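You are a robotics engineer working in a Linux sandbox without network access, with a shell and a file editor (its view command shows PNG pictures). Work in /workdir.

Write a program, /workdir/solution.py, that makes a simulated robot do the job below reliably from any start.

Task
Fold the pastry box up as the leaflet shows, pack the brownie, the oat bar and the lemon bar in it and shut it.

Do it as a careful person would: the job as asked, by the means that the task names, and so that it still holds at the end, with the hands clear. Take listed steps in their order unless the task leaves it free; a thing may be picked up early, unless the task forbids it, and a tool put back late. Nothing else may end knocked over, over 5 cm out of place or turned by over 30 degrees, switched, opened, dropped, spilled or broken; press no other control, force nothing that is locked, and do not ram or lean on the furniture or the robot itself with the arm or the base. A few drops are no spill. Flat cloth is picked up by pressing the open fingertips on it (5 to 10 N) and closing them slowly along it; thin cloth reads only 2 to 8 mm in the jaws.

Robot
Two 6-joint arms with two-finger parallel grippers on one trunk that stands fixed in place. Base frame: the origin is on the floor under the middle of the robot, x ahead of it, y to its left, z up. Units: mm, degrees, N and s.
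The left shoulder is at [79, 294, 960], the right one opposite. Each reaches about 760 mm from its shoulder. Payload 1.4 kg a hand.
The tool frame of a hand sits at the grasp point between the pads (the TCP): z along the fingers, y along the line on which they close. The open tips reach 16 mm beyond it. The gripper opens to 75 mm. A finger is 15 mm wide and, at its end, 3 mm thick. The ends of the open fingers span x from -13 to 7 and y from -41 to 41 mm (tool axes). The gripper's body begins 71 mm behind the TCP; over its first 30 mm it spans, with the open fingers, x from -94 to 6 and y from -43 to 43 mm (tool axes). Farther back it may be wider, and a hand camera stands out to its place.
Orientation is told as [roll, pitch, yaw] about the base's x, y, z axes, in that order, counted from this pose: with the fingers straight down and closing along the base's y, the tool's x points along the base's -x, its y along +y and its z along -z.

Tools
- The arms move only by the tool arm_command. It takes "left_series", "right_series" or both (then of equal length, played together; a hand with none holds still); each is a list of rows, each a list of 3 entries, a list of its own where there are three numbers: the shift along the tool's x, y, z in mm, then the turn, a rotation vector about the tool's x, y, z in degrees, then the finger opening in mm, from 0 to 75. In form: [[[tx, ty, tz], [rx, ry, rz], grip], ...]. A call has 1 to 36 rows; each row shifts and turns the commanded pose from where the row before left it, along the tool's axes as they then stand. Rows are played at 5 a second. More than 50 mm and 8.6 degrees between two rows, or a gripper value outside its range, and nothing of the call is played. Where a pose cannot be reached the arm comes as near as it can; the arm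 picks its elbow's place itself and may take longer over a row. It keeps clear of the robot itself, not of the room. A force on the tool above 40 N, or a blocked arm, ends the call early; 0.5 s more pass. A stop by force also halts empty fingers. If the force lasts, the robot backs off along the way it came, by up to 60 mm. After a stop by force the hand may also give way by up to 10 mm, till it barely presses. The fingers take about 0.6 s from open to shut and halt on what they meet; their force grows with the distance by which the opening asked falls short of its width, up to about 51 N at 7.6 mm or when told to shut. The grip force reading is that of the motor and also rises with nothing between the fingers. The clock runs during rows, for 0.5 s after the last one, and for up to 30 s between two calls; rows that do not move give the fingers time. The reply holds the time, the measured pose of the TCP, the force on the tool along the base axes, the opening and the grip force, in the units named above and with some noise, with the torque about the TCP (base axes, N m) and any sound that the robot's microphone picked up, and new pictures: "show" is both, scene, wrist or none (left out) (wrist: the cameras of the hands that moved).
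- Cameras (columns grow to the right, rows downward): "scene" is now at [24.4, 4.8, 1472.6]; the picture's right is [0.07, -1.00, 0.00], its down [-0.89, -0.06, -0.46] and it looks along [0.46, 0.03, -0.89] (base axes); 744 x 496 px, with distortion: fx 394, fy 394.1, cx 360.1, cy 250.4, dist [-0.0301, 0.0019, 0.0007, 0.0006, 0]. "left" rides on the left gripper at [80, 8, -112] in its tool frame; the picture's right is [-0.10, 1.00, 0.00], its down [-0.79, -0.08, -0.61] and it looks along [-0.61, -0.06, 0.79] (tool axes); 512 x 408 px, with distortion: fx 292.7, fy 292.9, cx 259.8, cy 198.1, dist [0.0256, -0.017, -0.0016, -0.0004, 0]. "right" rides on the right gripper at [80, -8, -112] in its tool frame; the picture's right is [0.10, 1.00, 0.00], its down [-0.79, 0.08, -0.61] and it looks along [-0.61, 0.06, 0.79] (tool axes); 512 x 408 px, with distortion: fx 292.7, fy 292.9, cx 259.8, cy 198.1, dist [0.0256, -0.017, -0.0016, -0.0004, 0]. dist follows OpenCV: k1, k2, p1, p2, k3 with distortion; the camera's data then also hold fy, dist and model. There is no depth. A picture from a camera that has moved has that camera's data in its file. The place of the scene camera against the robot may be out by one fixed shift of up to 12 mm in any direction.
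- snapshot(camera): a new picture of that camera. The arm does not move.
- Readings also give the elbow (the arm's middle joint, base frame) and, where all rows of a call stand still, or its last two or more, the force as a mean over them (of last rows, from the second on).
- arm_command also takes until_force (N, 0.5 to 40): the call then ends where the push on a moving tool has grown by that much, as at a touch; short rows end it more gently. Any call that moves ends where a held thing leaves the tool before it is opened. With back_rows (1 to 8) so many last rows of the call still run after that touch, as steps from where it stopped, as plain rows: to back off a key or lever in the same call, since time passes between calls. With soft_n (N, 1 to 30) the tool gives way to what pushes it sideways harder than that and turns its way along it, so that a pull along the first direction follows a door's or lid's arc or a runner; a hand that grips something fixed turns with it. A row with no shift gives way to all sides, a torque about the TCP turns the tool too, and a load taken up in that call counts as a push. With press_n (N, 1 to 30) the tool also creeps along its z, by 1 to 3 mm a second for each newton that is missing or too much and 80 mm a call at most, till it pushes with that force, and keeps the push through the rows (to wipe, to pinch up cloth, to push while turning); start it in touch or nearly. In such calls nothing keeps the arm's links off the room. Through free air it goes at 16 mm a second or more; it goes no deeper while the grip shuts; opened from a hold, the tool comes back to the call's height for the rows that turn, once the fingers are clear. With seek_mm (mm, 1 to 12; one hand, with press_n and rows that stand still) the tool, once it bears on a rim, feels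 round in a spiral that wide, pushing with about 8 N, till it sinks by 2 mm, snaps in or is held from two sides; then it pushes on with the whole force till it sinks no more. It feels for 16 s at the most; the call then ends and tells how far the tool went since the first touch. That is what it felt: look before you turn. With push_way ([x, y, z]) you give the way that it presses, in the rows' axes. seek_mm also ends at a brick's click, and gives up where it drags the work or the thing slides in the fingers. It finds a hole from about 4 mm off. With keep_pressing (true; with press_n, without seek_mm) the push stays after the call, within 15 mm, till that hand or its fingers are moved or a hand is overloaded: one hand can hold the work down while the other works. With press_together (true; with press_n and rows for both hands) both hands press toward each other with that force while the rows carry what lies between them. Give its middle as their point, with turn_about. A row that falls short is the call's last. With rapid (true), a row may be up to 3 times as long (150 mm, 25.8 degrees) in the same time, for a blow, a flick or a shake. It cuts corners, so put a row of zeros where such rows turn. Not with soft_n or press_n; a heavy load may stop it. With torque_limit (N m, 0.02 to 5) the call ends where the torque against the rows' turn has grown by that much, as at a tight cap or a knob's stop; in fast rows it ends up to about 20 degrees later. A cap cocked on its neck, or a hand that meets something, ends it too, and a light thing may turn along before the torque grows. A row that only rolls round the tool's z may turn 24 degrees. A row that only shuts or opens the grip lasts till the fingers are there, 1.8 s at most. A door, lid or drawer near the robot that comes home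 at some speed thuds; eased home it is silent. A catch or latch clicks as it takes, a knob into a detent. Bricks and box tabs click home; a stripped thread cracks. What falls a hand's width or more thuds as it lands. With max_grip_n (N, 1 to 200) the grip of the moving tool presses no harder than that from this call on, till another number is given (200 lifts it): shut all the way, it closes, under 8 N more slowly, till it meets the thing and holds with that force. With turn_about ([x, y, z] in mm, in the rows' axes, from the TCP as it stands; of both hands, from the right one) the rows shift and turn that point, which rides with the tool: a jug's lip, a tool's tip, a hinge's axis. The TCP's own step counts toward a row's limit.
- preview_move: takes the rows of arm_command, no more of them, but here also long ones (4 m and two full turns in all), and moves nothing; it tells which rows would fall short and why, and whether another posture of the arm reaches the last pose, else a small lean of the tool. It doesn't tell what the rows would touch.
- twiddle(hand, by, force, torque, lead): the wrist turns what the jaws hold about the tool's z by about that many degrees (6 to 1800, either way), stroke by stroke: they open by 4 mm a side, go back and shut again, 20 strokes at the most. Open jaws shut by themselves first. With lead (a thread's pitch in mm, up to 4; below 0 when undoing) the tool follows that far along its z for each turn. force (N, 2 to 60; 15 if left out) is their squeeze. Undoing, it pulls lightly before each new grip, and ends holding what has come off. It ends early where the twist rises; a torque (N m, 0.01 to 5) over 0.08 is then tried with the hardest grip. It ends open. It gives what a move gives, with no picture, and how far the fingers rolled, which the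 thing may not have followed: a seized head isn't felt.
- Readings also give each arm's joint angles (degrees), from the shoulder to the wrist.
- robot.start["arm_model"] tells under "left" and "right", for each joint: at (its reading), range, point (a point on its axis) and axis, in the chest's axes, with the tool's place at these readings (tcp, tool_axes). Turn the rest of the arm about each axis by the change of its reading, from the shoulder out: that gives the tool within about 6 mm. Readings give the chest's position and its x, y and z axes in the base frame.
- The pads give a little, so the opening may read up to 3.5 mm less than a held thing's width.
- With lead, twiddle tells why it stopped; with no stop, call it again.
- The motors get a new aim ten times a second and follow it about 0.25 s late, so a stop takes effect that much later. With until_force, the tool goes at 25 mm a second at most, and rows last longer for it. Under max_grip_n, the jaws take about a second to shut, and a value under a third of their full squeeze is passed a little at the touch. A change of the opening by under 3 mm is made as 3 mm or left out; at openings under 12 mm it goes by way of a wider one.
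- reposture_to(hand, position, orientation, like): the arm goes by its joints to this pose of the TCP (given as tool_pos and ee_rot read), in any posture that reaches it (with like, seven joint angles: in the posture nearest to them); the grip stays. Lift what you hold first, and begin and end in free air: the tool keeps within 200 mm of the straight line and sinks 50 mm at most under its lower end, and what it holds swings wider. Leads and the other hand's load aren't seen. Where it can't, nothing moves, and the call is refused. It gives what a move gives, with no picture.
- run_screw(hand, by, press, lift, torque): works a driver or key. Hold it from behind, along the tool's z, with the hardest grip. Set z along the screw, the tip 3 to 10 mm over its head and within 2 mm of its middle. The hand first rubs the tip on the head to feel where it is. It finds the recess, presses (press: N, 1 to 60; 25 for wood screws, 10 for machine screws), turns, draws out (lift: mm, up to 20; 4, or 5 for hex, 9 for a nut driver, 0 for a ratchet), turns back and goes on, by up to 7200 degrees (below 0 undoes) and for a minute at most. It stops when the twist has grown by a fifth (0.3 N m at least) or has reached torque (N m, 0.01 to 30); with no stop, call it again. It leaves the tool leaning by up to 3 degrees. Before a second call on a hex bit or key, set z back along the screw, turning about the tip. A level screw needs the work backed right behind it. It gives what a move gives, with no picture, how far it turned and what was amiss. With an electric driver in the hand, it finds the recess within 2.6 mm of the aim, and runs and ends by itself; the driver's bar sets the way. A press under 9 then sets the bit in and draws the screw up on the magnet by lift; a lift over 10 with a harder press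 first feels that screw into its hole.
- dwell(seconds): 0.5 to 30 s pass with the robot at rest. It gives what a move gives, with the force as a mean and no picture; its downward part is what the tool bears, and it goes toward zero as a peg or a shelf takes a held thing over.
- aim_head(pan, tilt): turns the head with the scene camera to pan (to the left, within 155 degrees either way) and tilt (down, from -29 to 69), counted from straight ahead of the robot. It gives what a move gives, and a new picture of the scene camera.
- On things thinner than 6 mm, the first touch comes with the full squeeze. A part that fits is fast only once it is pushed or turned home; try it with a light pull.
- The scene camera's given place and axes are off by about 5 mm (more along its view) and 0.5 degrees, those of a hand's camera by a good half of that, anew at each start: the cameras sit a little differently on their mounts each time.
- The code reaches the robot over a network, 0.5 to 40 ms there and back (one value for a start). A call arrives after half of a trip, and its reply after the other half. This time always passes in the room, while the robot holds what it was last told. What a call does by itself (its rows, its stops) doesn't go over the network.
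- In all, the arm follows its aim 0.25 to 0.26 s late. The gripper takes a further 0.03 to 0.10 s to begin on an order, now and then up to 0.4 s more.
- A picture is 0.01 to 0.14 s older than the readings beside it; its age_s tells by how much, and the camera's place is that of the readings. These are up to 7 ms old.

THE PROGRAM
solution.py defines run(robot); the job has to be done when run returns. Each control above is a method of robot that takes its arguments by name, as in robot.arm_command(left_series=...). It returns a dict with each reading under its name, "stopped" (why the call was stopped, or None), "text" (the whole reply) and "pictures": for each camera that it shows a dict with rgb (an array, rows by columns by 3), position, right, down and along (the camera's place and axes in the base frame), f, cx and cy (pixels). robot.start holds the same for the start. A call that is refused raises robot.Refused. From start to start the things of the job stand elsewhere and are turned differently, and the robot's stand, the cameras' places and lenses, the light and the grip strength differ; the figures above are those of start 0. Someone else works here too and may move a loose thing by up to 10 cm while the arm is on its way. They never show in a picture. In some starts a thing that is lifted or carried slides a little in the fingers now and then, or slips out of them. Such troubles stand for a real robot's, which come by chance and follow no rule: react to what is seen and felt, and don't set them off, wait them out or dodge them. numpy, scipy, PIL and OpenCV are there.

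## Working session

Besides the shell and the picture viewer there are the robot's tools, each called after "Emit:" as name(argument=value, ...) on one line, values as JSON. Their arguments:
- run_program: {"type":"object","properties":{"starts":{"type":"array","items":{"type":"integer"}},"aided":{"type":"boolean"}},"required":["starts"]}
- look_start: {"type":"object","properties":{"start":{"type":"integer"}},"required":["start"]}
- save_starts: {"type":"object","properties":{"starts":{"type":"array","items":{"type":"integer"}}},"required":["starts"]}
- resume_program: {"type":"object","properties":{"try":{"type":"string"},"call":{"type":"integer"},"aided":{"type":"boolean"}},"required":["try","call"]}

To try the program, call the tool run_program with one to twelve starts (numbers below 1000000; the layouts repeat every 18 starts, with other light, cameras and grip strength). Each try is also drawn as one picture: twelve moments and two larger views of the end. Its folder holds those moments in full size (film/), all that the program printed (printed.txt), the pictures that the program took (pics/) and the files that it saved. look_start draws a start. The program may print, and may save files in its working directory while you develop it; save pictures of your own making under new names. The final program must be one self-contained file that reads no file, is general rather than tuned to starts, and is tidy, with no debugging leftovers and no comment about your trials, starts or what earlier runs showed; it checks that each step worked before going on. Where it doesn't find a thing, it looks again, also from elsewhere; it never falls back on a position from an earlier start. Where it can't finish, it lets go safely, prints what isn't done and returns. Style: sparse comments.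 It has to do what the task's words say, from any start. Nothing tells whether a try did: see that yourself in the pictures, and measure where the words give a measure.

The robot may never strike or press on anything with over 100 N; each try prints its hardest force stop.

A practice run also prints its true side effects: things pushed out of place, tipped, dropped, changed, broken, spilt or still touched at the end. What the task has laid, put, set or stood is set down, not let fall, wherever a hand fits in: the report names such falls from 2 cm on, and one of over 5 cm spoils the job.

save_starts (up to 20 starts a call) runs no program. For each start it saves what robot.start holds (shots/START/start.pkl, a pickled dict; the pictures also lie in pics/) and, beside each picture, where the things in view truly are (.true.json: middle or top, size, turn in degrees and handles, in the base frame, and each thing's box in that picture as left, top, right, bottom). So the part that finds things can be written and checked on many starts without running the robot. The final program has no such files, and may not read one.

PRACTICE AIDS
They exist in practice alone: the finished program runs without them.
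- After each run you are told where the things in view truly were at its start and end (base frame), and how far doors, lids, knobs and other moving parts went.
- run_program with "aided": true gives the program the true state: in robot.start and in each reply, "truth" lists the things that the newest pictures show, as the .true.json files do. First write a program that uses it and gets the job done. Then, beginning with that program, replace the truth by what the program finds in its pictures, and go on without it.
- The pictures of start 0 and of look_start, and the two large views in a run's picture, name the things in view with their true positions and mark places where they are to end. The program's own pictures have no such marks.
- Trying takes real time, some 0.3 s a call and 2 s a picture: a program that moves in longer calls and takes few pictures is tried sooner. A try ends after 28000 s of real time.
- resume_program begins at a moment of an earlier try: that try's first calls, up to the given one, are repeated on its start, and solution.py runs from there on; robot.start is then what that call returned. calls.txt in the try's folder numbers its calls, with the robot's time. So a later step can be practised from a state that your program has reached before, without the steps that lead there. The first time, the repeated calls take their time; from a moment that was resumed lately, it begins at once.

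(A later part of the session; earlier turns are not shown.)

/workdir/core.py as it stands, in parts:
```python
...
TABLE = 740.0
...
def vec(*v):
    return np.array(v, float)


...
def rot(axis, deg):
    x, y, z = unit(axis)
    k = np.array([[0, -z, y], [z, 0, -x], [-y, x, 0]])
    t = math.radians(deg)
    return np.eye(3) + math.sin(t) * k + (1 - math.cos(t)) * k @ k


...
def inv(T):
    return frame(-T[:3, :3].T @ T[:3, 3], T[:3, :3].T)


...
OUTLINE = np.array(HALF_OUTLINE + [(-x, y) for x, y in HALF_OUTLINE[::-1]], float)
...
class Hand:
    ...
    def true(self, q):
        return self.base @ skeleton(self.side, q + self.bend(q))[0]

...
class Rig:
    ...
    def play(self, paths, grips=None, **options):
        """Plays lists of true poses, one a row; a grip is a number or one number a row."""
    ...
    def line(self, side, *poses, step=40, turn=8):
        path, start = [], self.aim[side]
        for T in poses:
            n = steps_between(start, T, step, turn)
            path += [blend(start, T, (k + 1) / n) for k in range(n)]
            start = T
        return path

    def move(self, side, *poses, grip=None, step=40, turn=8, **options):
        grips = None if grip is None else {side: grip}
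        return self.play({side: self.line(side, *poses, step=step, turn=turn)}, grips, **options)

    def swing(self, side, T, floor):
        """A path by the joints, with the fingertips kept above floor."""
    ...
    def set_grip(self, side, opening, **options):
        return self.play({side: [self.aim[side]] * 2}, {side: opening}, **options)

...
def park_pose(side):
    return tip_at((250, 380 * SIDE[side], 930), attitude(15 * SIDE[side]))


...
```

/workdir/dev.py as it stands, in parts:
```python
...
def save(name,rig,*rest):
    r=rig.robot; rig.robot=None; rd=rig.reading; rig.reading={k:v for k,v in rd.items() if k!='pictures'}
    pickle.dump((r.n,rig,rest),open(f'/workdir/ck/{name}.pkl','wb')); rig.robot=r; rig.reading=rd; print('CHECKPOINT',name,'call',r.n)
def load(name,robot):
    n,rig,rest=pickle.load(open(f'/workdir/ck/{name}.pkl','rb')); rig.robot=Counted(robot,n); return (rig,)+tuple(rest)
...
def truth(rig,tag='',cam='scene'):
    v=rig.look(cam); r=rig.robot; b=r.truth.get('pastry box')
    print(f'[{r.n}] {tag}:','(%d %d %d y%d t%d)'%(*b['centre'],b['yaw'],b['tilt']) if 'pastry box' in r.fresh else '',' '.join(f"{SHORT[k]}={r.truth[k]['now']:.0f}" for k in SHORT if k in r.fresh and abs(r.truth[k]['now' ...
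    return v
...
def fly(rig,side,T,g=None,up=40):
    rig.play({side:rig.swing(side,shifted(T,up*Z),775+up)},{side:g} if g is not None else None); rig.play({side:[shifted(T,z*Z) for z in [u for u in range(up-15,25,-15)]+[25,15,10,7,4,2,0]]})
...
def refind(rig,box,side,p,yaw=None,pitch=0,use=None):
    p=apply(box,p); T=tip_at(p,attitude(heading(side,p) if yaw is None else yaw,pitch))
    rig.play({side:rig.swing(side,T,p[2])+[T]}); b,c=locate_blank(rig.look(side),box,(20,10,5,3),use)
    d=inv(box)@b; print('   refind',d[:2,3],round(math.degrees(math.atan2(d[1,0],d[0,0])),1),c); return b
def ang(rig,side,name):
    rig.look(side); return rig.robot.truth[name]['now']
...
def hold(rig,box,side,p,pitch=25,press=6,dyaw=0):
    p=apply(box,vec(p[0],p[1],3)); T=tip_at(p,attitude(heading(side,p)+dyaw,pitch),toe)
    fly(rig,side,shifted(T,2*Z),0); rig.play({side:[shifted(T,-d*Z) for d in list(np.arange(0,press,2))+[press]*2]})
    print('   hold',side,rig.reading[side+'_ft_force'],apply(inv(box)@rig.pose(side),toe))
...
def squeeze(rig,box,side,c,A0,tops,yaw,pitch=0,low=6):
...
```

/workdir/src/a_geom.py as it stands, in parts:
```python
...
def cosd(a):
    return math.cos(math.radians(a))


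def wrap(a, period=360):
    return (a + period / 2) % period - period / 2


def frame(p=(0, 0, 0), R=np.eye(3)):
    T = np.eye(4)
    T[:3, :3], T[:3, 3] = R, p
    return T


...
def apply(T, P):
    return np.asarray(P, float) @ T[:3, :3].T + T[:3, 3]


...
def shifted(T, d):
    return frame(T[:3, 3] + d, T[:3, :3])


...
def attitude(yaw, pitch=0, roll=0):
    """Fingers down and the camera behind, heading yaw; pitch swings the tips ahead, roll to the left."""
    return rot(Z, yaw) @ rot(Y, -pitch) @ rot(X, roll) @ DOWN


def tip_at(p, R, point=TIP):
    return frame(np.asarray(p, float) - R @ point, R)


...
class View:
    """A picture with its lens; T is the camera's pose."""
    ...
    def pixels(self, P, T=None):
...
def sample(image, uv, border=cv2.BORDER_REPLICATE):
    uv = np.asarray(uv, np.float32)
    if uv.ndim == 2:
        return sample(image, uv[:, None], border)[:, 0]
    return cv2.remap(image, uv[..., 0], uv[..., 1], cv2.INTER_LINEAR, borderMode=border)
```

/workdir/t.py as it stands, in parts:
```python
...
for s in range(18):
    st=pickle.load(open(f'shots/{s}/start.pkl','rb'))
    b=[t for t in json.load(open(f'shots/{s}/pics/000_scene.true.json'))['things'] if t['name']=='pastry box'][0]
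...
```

Emit:
resume_program(try="035_start17", call=101, aided=true)

```text
start 17: the program ran to its end; ended at 291 s after 77 calls; force stops 0; side effects: none; picture: runs/036_start17/film.png
truly, at the start (base frame, mm): pastry box middle [335.0, 117.0, 741.0], turned 45.0 degrees; brownie middle [464.0, -205.0, 752.0], turned 97.0 degrees; pastry box inside top [334.0, 118.0, 743.0], turned 45.0 degrees; oat bar middle [552.0, -158.0, 751.0], turned 122.0 degrees; lemon bar middle [673.0, -78.0, 750.0], turned -169.0 degrees; pastry box left side middle [250.0, 33.0, 741.0], turned to 0.0 degrees (shut 90.0, open 0.0); pastry box front wall middle [422.0, 28.0, 741.0], turned to -0.0 degrees (shut 90.0, open 0.0); pastry box left front ear middle [336.0, -54.0, 741.0], turned to -0.0 degrees (shut 90.0, open 0.0); pastry box wall top middle [444.0, 6.0, 741.0], turned to -0.0 degrees (shut 90.0, open 0.0); pastry box back wall middle [247.0, 205.0, 741.0], turned to -0.0 degrees (shut 90.0, open 0.0); pastry box right side middle [420.0, 200.0, 741.0], turned to 0.0 degrees (shut 90.0, open 0.0); pastry box left back ear middle [164.0, 120.0, 741.0], turned to 0.0 degrees (shut 90.0, open 0.0); pastry box inner wall middle [465.0, -15.0, 741.0], turned to -0.0 degrees (shut 90.0, open 0.0); pastry box right front ear middle [506.0, 113.0, 741.0], turned to -0.0 degrees (shut 90.0, open 0.0); pastry box right back ear middle [333.0, 287.0, 741.0], turned to 0.0 degrees (shut 90.0, open 0.0); pastry box lid middle [164.0, 290.0, 741.0], turned to 0.0 degrees (shut 90.0, open 0.0)
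truly, at the end (base frame, mm): pastry box middle [327.0, 127.0, 742.0], turned 52.0 degrees; brownie middle [464.0, -205.0, 752.0], turned 97.0 degrees; pastry box inside top [326.0, 128.0, 743.0], turned 52.0 degrees; oat bar middle [552.0, -158.0, 751.0], turned 122.0 degrees; lemon bar middle [673.0, -78.0, 750.0], turned -169.0 degrees; pastry box left side middle [265.0, 48.0, 768.0], turned to 72.6 degrees (shut 90.0, open 0.0); pastry box front wall middle [425.0, 50.0, 742.0], turned to 0.1 degrees (shut 90.0, open 0.0); pastry box right side middle [400.0, 221.0, 742.0], turned to 0.5 degrees (shut 90.0, open 0.0); pastry box left front ear middle [362.0, -27.0, 768.0], turned to -0.1 degrees (shut 90.0, open 0.0); pastry box back wall middle [229.0, 203.0, 741.0], turned to -0.0 degrees (shut 90.0, open 0.0); pastry box wall top middle [449.0, 31.0, 742.0], turned to -0.0 degrees (shut 90.0, open 0.0); pastry box right front ear middle [497.0, 145.0, 742.0], turned to 0.5 degrees (shut 90.0, open 0.0); pastry box inner wall middle [473.0, 12.0, 742.0], turned to 0.0 degrees (shut 90.0, open 0.0); pastry box right back ear middle [304.0, 296.0, 742.0], turned to 0.3 degrees (shut 90.0, open 0.0); box leaflet middle [479.0, 364.0, 873.0], turned -48.0 degrees; pastry box lid middle [135.0, 277.0, 741.0], turned to 0.0 degrees (shut 90.0, open 0.0)
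truly, parts that move: pastry box left side turns from 90 (shut) to 0 (open) degrees: 0 at the start, 0 to 130.2 on the way, 72.6 at the end; pastry box front wall turns from 90 (shut) to 0 (open) degrees: -0 at the start, -0 to 0.4 on the way, 0.1 at the end; pastry box left front ear turns from 90 (shut) to 0 (open) degrees: -0 at the start, -0.1 to -0 on the way, -0.1 at the end; pastry box wall top turns from 90 (shut) to 0 (open) degrees: -0 at the start, -0 to -0 on the way, -0 at the end; pastry box back wall turns from 90 (shut) to 0 (open) degrees: -0 at the start, -0.3 to 0.2 on the way, -0 at the end; pastry box right side turns from 90 (shut) to 0 (open) degrees: 0 at the start, 0 to 7.8 on the way, 0.5 at the end; pastry box left back ear turns from 90 (shut) to 0 (open) degrees: 0 at the start, -0.3 to 0 on the way, -0.3 at the end; pastry box inner wall turns from 90 (shut) to 0 (open) degrees: -0 at the start, -0 to -0 on the way, 0 at the end
  pinch left side 14 12 1.5 0 Fz 24.3: 0 57.2 o32.3 in-2.9 g5 | 26 86.7 o31.7 in-0.7 g2 | set 40.8
   refind [2.3 1.9] 0.7 159
  squeeze left side 92.7 o 2.2 top 90 0 92.7 set 50.2
  squeeze left side 92.3 o 2.2 top 90 10 92.3 set 53.1
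  squeeze left side 92.9 o 2.2 top 90 30 92.9 set 53.7
  squeeze left side 92.1 o 2.2 top 100 0 100.8 set 55.7
  squeeze left side 92.2 o 2.2 top 110 0 107.2 set 58.9
  squeeze left side 92.7 o 2.2 top 120 0 113.2 set 62.4
  squeeze left side 92.6 o 2.2 top 120 15 118.6 set 69.8
  squeeze left side 92.2 o 2.2 top 130 0 130.2 set 72.6
   refind [4.5 8.6] 4.2 150
CHECKPOINT side1up call 178
```

```bash
cd /workdir
cat > ortho_all.py <<'E'
from dev import *
import json
ims=[]
for s in range(18):
    st=pickle.load(open(f'shots/{s}/start.pkl','rb')); v=View(st['pictures']['scene'])
    cell=4.4
    gy,gx=np.meshgrid(np.arange(850,-650,-cell),np.arange(1150,-50,-cell))
    im=sample(v.rgb,v.pixels(np.stack([gx,gy,np.full_like(gx,740)],-1)),cv2.BORDER_CONSTANT)[...,::-1].copy()
    im=np.clip(im*1.4,0,255).astype(np.uint8)
    px=lambda p:(int((850-p[1])/cell),int((1150-p[0])/cell))
    th={}
    for cam in ('left','right','scene'):
        for t in json.load(open(f'shots/{s}/pics/000_{cam}.true.json'))['things']: th[t['name']]=t
    b=th['pastry box']; B=frame((*b['centre'][:2],740),rot(Z,b['yaw']))
    cv2.polylines(im,[np.array([px(p) for p in apply(B,np.c_[OUTLINE,np.zeros(len(OUTLINE))])])],True,(0,255,0),1)
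    for n,t in th.items():
        if 'leaflet' in n:
            F=frame((*t['centre'][:2],740),rot(Z,t['yaw'])); cv2.polylines(im,[np.array([px(p) for p in apply(F,[(210,96,0),(-210,96,0),(-210,-96,0),(210,-96,0)])])],True,(255,255,0),1)
    cv2.line(im,px((155,380)),px((155,-380)),(0,0,255),1)
    for y in (300,-300): cv2.circle(im,px((60,y)),int(475/cell),(255,0,255),1)
    cv2.putText(im,str(s),(3,14),0,0.5,(0,255,255),1); ims.append(im)
for k in (0,1): cv2.imwrite(f'v/o{k}.png',np.vstack([np.hstack(ims[9*k+3*r:9*k+3*r+3]) for r in range(3)]))
E
python3 ortho_all.py
```

```text
(no output)
```

View /workdir/v/o0.png

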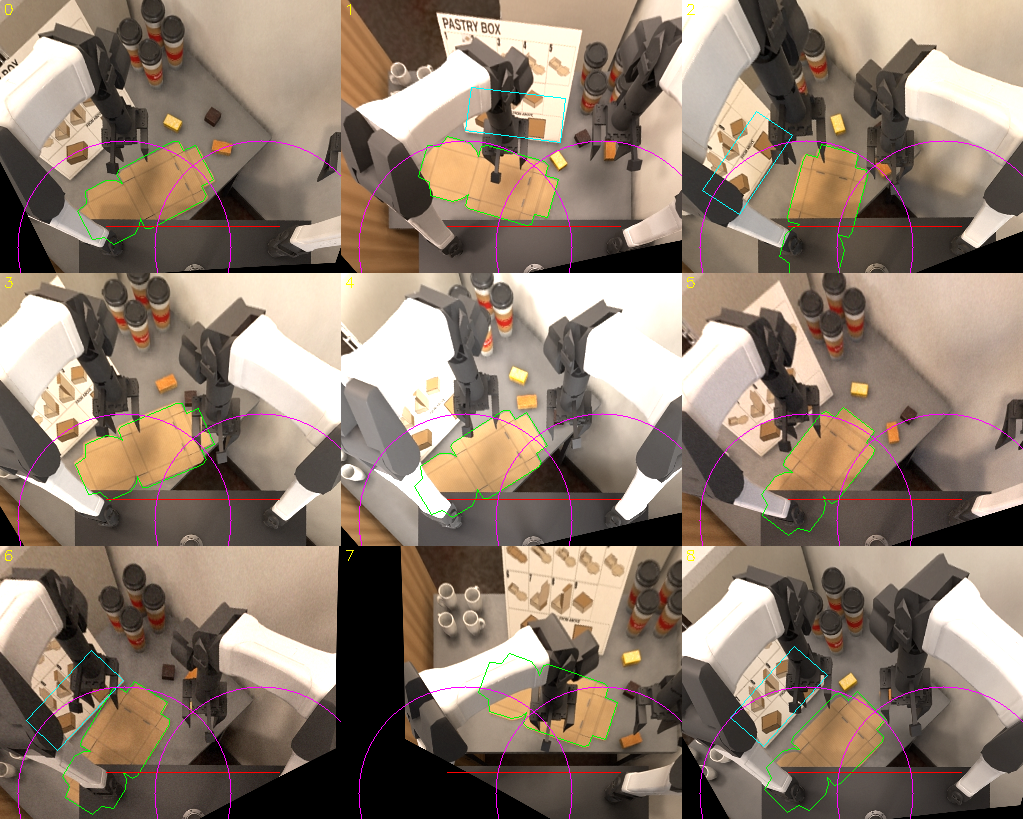

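View /workdir/v/o1.png

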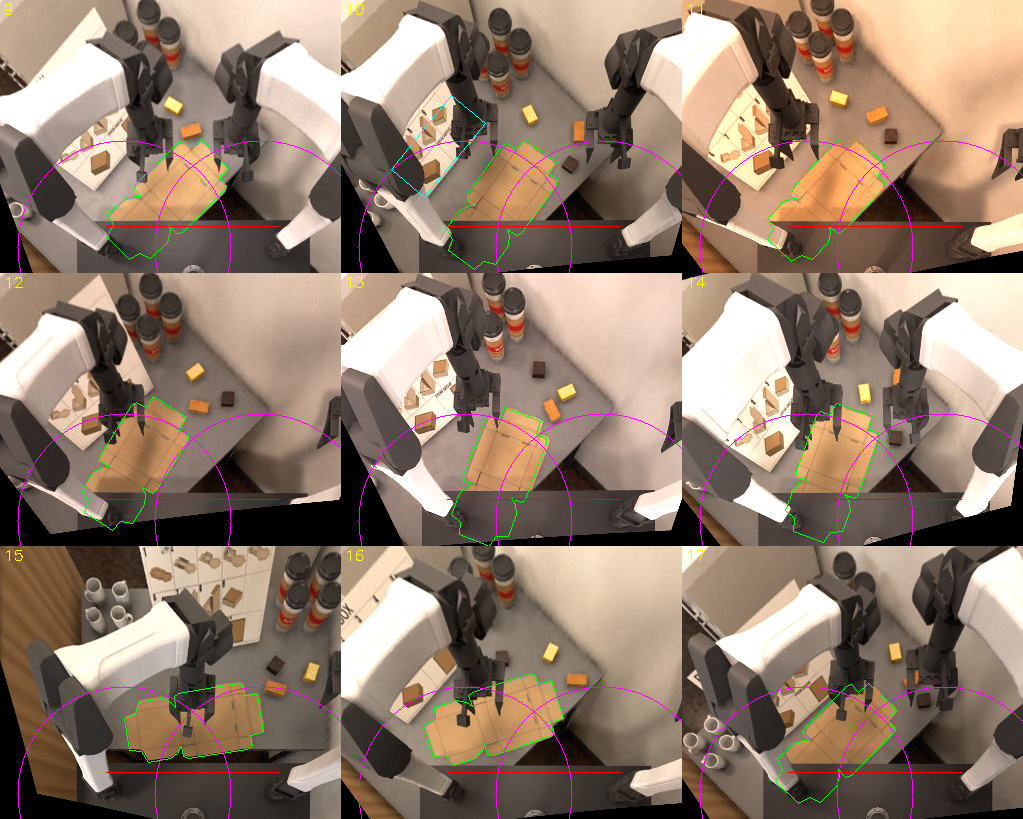

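```bash
cd /workdir
cat > phys.py <<'E'
from dev import *
OFF=None
LOCAL={'left side':(-91.3,0),'right side':(91.3,0),'front wall':(0,-96.7),'back wall':(0,96.7)}
def tbox(rig,tag='',cam='scene'):
    truth(rig,tag,cam); r=rig.robot
    P=[(LOCAL[k],r.truth[k]['pivot'][:2]) for k in LOCAL if k in r.fresh]
    if 'pastry box' in r.fresh: P.append(((0,0),r.truth['pastry box']['centre'][:2]))
    yaws=[]
    for k,off in (('left side',90),('right side',-90),('front wall',180),('back wall',0)):
        if k in r.fresh: a=r.truth[k]['axis']; yaws.append(wrap(math.degrees(math.atan2(a[1],a[0]))-off))
    yaw=np.mean(yaws); R=rot(Z,yaw)[:2,:2]
    c=np.mean([np.array(w)-R@l for l,w in P],0)
    B=frame((*c,TABLE),rot(Z,yaw))
    return B if not hasattr(rig,'off') else rig.off@B
def now(rig,name): return rig.robot.truth[name]['now']
class Hinge:
    def __init__(s,name,h,u,reach,yaw):
        s.name,s.h,s.u,s.reach,s.R=name,vec(*h,1.5),vec(*u,0),reach,attitude(yaw); s.a=np.cross(s.u,Z)
    def at(s,angle,r,n=0): return s.h+rot(s.a,angle)@(r*s.u+n*Z)
    def jaws(s,inner,lean,w,press=0):
        S=rot(s.a,lean); return tip_at(inner+S@s.u*w/2-press*Z,S@s.R)
def go(rig,box,side,poses,grip=None,**o): return rig.play({side:[box@T for T in poses]},None if grip is None else {side:grip},**o)
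def pinch(rig,box,side,c,A0,top,G=14,P=12,at=1.5,hold=5):
    w=c.reach*cosd(A0)-at; phi=-math.degrees(2.5/w)
    pose=lambda th,p: c.jaws(c.at(th,at,1.5),th+phi,w,p)
    fly(rig,side,box@pose(0,-2),w+9)
    go(rig,box,side,[pose(0,p) for p in list(range(0,P,2))+[P,P]])
    go(rig,box,side,[pose(0,P)]*7,w-15,max_grip_n=G); o=rig.reading[side+'_opening']
    go(rig,box,side,[pose(f,P) for f in np.r_[np.arange(1,min(top,18),1.0),np.arange(18,top+0.1,2.0)]]); rig.robot.dwell(seconds=hold)
    print('  pinch',c.name,'o',o,'top',ang(rig,side,c.name),'o',rig.reading[side+'_opening'],'g',rig.reading[side+'_gripper_force'],end=' ')
    if rig.reading[side+'_gripper_force']>2: go(rig,box,side,[pose(f,P) for f in np.arange(top,top*0.45,-3)])
    rig.set_grip(side,w+14); rig.move(side,rig.aim[side]@frame((0,0,-50)),step=15); rig.move(side,shifted(rig.aim[side],30*Z),step=20)
    A=ang(rig,side,c.name); print('set',A); return A
def fold(rig,box,side,c,A0,top,hold=8,P=6,lean=50):
    w=c.reach*cosd(A0)+8; base=c.at(0,-1.5,1.5); rho=c.reach-20
    fly(rig,side,box@c.jaws(base,0,w,-2),w+4,up=70)
    ws=list(np.linspace(w,3,int(w/3.2)))
    go(rig,box,side,[c.jaws(base,0,w,p) for p in range(0,P,2)]+[c.jaws(base,0,x,P) for x in ws+[3,3]],[w+4]*(P//2)+ws,max_grip_n=30)
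    print('  fold',c.name,ang(rig,side,c.name),'o',rig.reading[side+'_opening'],end=' ')
    go(rig,box,side,[c.jaws(c.at(90,r,3),0,6) for r in np.linspace(0,rho,7)],6)
    face=lambda th,p: c.jaws(c.at(th,rho,1.5),th-90,3,p)
    go(rig,box,side,[face(90,0)]*4,0,max_grip_n=200)
    go(rig,box,side,[face(th,min(4,(th-90)/4)) for th in np.linspace(90,min(top,90+lean),14)]); print('faces',ang(rig,side,c.name),end=' ')
    if top>90+lean:
        def push(th,p,w=12): return c.jaws(c.at(th,rho,-1.5)-rot(c.a,lean)@c.u*w,lean,w,p)
        go(rig,box,side,[push(th,6) for th in np.linspace(90+lean,top,8)],12)
        p=6
        for k in range(2):
            err=(inv(box)@rig.pose(side))[2,3]-push(top,0)[2,3]; print('push',ang(rig,side,c.name),'err %.1f'%err,end=' ')
            p+=err; go(rig,box,side,[push(top,p)]*2)
        rig.robot.dwell(seconds=hold); print('held',ang(rig,side,c.name),end=' ')
        go(rig,box,side,[push(th,p*(th-90-lean)/(top-90-lean)+2) for th in np.linspace(top,90+lean,5)])
    else: rig.robot.dwell(seconds=hold)
    go(rig,box,side,[c.jaws(c.at(th,rho,6),th-90,12) for th in np.linspace(min(top,90+lean),90,8)],12)
    rig.set_grip(side,40); rig.move(side,shifted(rig.aim[side],60*Z),step=20)
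    A=ang(rig,side,c.name); print('set',A); return A
def park(rig,side): rig.play({side:rig.swing(side,park_pose(side),870)})
E
cat > solution.py <<'E'
import sys; sys.path.insert(0,'/workdir')
from phys import *
def run(robot):
    rig,box=load('cal_340_110',robot)
    side='left'
    b=refind(rig,box,side,(0,0,130)); rig.off=b@inv(tbox(rig)); print(rig.off[:3,3])
    for s,name in ((1,'right side'),(-1,'left side')):
        c=Hinge(name,(s*91.3,0),(s,0),55.3,-90); A=0
        for k in range(4):
            box=tbox(rig)
            A=pinch(rig,box,side,c,A,16 if A<2.5 else 56)
            if A>30: break
        box=tbox(rig)
        fold(rig,box,side,c,A,154)
    box=tbox(rig); park(rig,side); truth(rig)
    save('sides',rig,box)
E
```

```text
(no output)
```

Emit:
resume_program(try="014_start17", call=40, aided=true)

```text
start 17: the program ran to its end; ended at 352 s after 149 calls; force stops 0; side effects: none; picture: runs/037_start17/film.png
truly, at the start (base frame, mm): pastry box middle [335.0, 117.0, 741.0], turned 45.0 degrees; brownie middle [464.0, -205.0, 752.0], turned 97.0 degrees; pastry box inside top [334.0, 118.0, 743.0], turned 45.0 degrees; oat bar middle [552.0, -158.0, 751.0], turned 122.0 degrees; lemon bar middle [673.0, -78.0, 750.0], turned -169.0 degrees; pastry box left side middle [250.0, 33.0, 741.0], turned to 0.0 degrees (shut 90.0, open 0.0); pastry box front wall middle [422.0, 28.0, 741.0], turned to -0.0 degrees (shut 90.0, open 0.0); pastry box left front ear middle [336.0, -54.0, 741.0], turned to -0.0 degrees (shut 90.0, open 0.0); pastry box wall top middle [444.0, 6.0, 741.0], turned to -0.0 degrees (shut 90.0, open 0.0); pastry box back wall middle [247.0, 205.0, 741.0], turned to -0.0 degrees (shut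 90.0, open 0.0); pastry box right side middle [420.0, 200.0, 741.0], turned to 0.0 degrees (shut 90.0, open 0.0); pastry box left back ear middle [164.0, 120.0, 741.0], turned to 0.0 degrees (shut 90.0, open 0.0); pastry box inner wall middle [465.0, -15.0, 741.0], turned to -0.0 degrees (shut 90.0, open 0.0); pastry box right front ear middle [506.0, 113.0, 741.0], turned to -0.0 degrees (shut 90.0, open 0.0); pastry box right back ear middle [333.0, 287.0, 741.0], turned to 0.0 degrees (shut 90.0, open 0.0); pastry box lid middle [164.0, 290.0, 741.0], turned to 0.0 degrees (shut 90.0, open 0.0)
truly, at the end (base frame, mm): pastry box middle [319.0, 121.0, 742.0], turned 41.0 degrees; brownie middle [464.0, -205.0, 752.0], turned 97.0 degrees; pastry box inside top [318.0, 122.0, 743.0], turned 41.0 degrees; oat bar middle [552.0, -158.0, 751.0], turned 122.0 degrees; lemon bar middle [673.0, -78.0, 750.0], turned -169.0 degrees; pastry box right lid wing middle [240.0, 379.0, 742.0], turned to 0.1 degrees (shut 90.0, open 0.0); pastry box right back ear middle [315.0, 279.0, 768.0], turned to -0.8 degrees (shut 90.0, open 0.0); pastry box lid middle [160.0, 305.0, 741.0], turned to -0.0 degrees (shut 90.0, open 0.0); box leaflet middle [479.0, 364.0, 873.0], turned -48.0 degrees; pastry box back wall middle [238.0, 215.0, 742.0], turned to -0.0 degrees (shut 90.0, open 0.0); espresso cup middle [272.0, 619.0, 768.0], turned -45.0 degrees; pastry box right side middle [395.0, 186.0, 768.0], turned to 72.8 degrees (shut 90.0, open 0.0); espresso cup middle [346.0, 693.0, 768.0], turned 25.0 degrees; pastry box left front ear middle [310.0, -50.0, 742.0], turned to 0.3 degrees (shut 90.0, open 0.0); pastry box left side middle [229.0, 43.0, 742.0], turned to 0.0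 degrees (shut 90.0, open 0.0); pastry box right front ear middle [475.0, 94.0, 768.0], turned to -0.5 degrees (shut 90.0, open 0.0)
truly, parts that move: pastry box left side turns from 90 (shut) to 0 (open) degrees: 0 at the start, 0 to 4.1 on the way, 0 at the end; pastry box front wall turns from 90 (shut) to 0 (open) degrees: -0 at the start, -0 to 0.5 on the way, 0 at the end; pastry box left front ear turns from 90 (shut) to 0 (open) degrees: -0 at the start, -0 to 0.3 on the way, 0.3 at the end; pastry box wall top turns from 90 (shut) to 0 (open) degrees: -0 at the start, -0 to -0 on the way, -0 at the end; pastry box back wall turns from 90 (shut) to 0 (open) degrees: -0 at the start, -0.3 to 0.7 on the way, -0 at the end; pastry box right side turns from 90 (shut) to 0 (open) degrees: 0 at the start, 0 to 131.1 on the way, 72.8 at the end; pastry box left back ear turns from 90 (shut) to 0 (open) degrees: 0 at the start, 0 to 0 on the way, 0 at the end; pastry box inner wall turns from 90 (shut) to 0 (open) degrees: -0 at the start, -0 to -0 on the way, 0 at the end
   refind [ 0.6 -0.1] 0.2 292
[43] : (335 117 741 y45 t0) 
[ 6.9 -6.7  0. ]
[44] : (335 117 741 y45 t0) 
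  pinch right side o 56.3 top 15.3 o 56.0 g 10.7 set 3.1
[57] : (336 118 742 y45 t0) Rs=3
  pinch right side o 56.0 top 3.3 o 39.7 g 0.0 set 3.3
[70] : (334 119 742 y45 t0) Rs=3
  pinch right side o 54.1 top 5.2 o 39.0 g 0.2 set 5.2
[83] : (320 112 741 y42 t0) Rs=5
  pinch right side o 56.0 top 65.2 o 48.6 g 11.3 set 28.0
[97] : (321 117 742 y41 t0) Rs=28
  [100] stopped stopped in row 21 (left hand): the held thing left the tool; the commanded pose is now the measured one
  fold right side 86.7 o 3.5 faces 131.1 push 128.0 err -4.5 push 127.4 err -2.2 held 126.8 set 73.4
[118] : (311 110 742 y41 t0) Ls=1 Rs=73 RBe=-1
  pinch left side o 50.9 top -0.0 o 40.3 g 0.0 set 0.0
[130] : (311 111 742 y41 t0) Rs=73 RBe=-1
  pinch left side o 48.3 top -0.0 o 39.7 g 0.0 set 0.0
[142] : (313 113 742 y41 t0) Rs=73 RBe=-1
  pinch left side o 44.8 top -0.0 o 39.0 g 0.0 set 0.0
[154] : (316 117 742 y41 t0) Rs=73 RBe=-1
  pinch left side o 42.6 top -0.0 o 37.4 g 0.0 set 0.0
[166] : (319 121 742 y41 t0) Rs=73 RBe=-1
  fold left side 0.0 o 2.9 faces 0.0 push 0.0 err 4.4 push 0.0 err 0.6 held 0.0 set 0.0
[187] : (319 121 742 y41 t0) Rs=73 RBe=-1
[189] : (319 121 742 y41 t0) Rs=73 RBe=-1
CHECKPOINT sides call 189
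```

```bash
cd /workdir; ls; wc -l src/*.py dev.py phys.py solution.py
```

```text
__pycache__
ana1.py
ana2.py
ana3.py
ba.pkl
ba.py
blank.py
build.py
cam.py
ck
core.py
dev.py
fitarm.py
handview.py
kin.py
kin2.py
lib0.py
mont.py
ortho_all.py
phys.py
pics
runs
shots
solution.py
src
start0
t.py
v
  236 src/a_geom.py
  174 src/b_blank.py
  248 src/c_rig.py
  143 dev.py
   57 phys.py
   16 solution.py
  874 total
```

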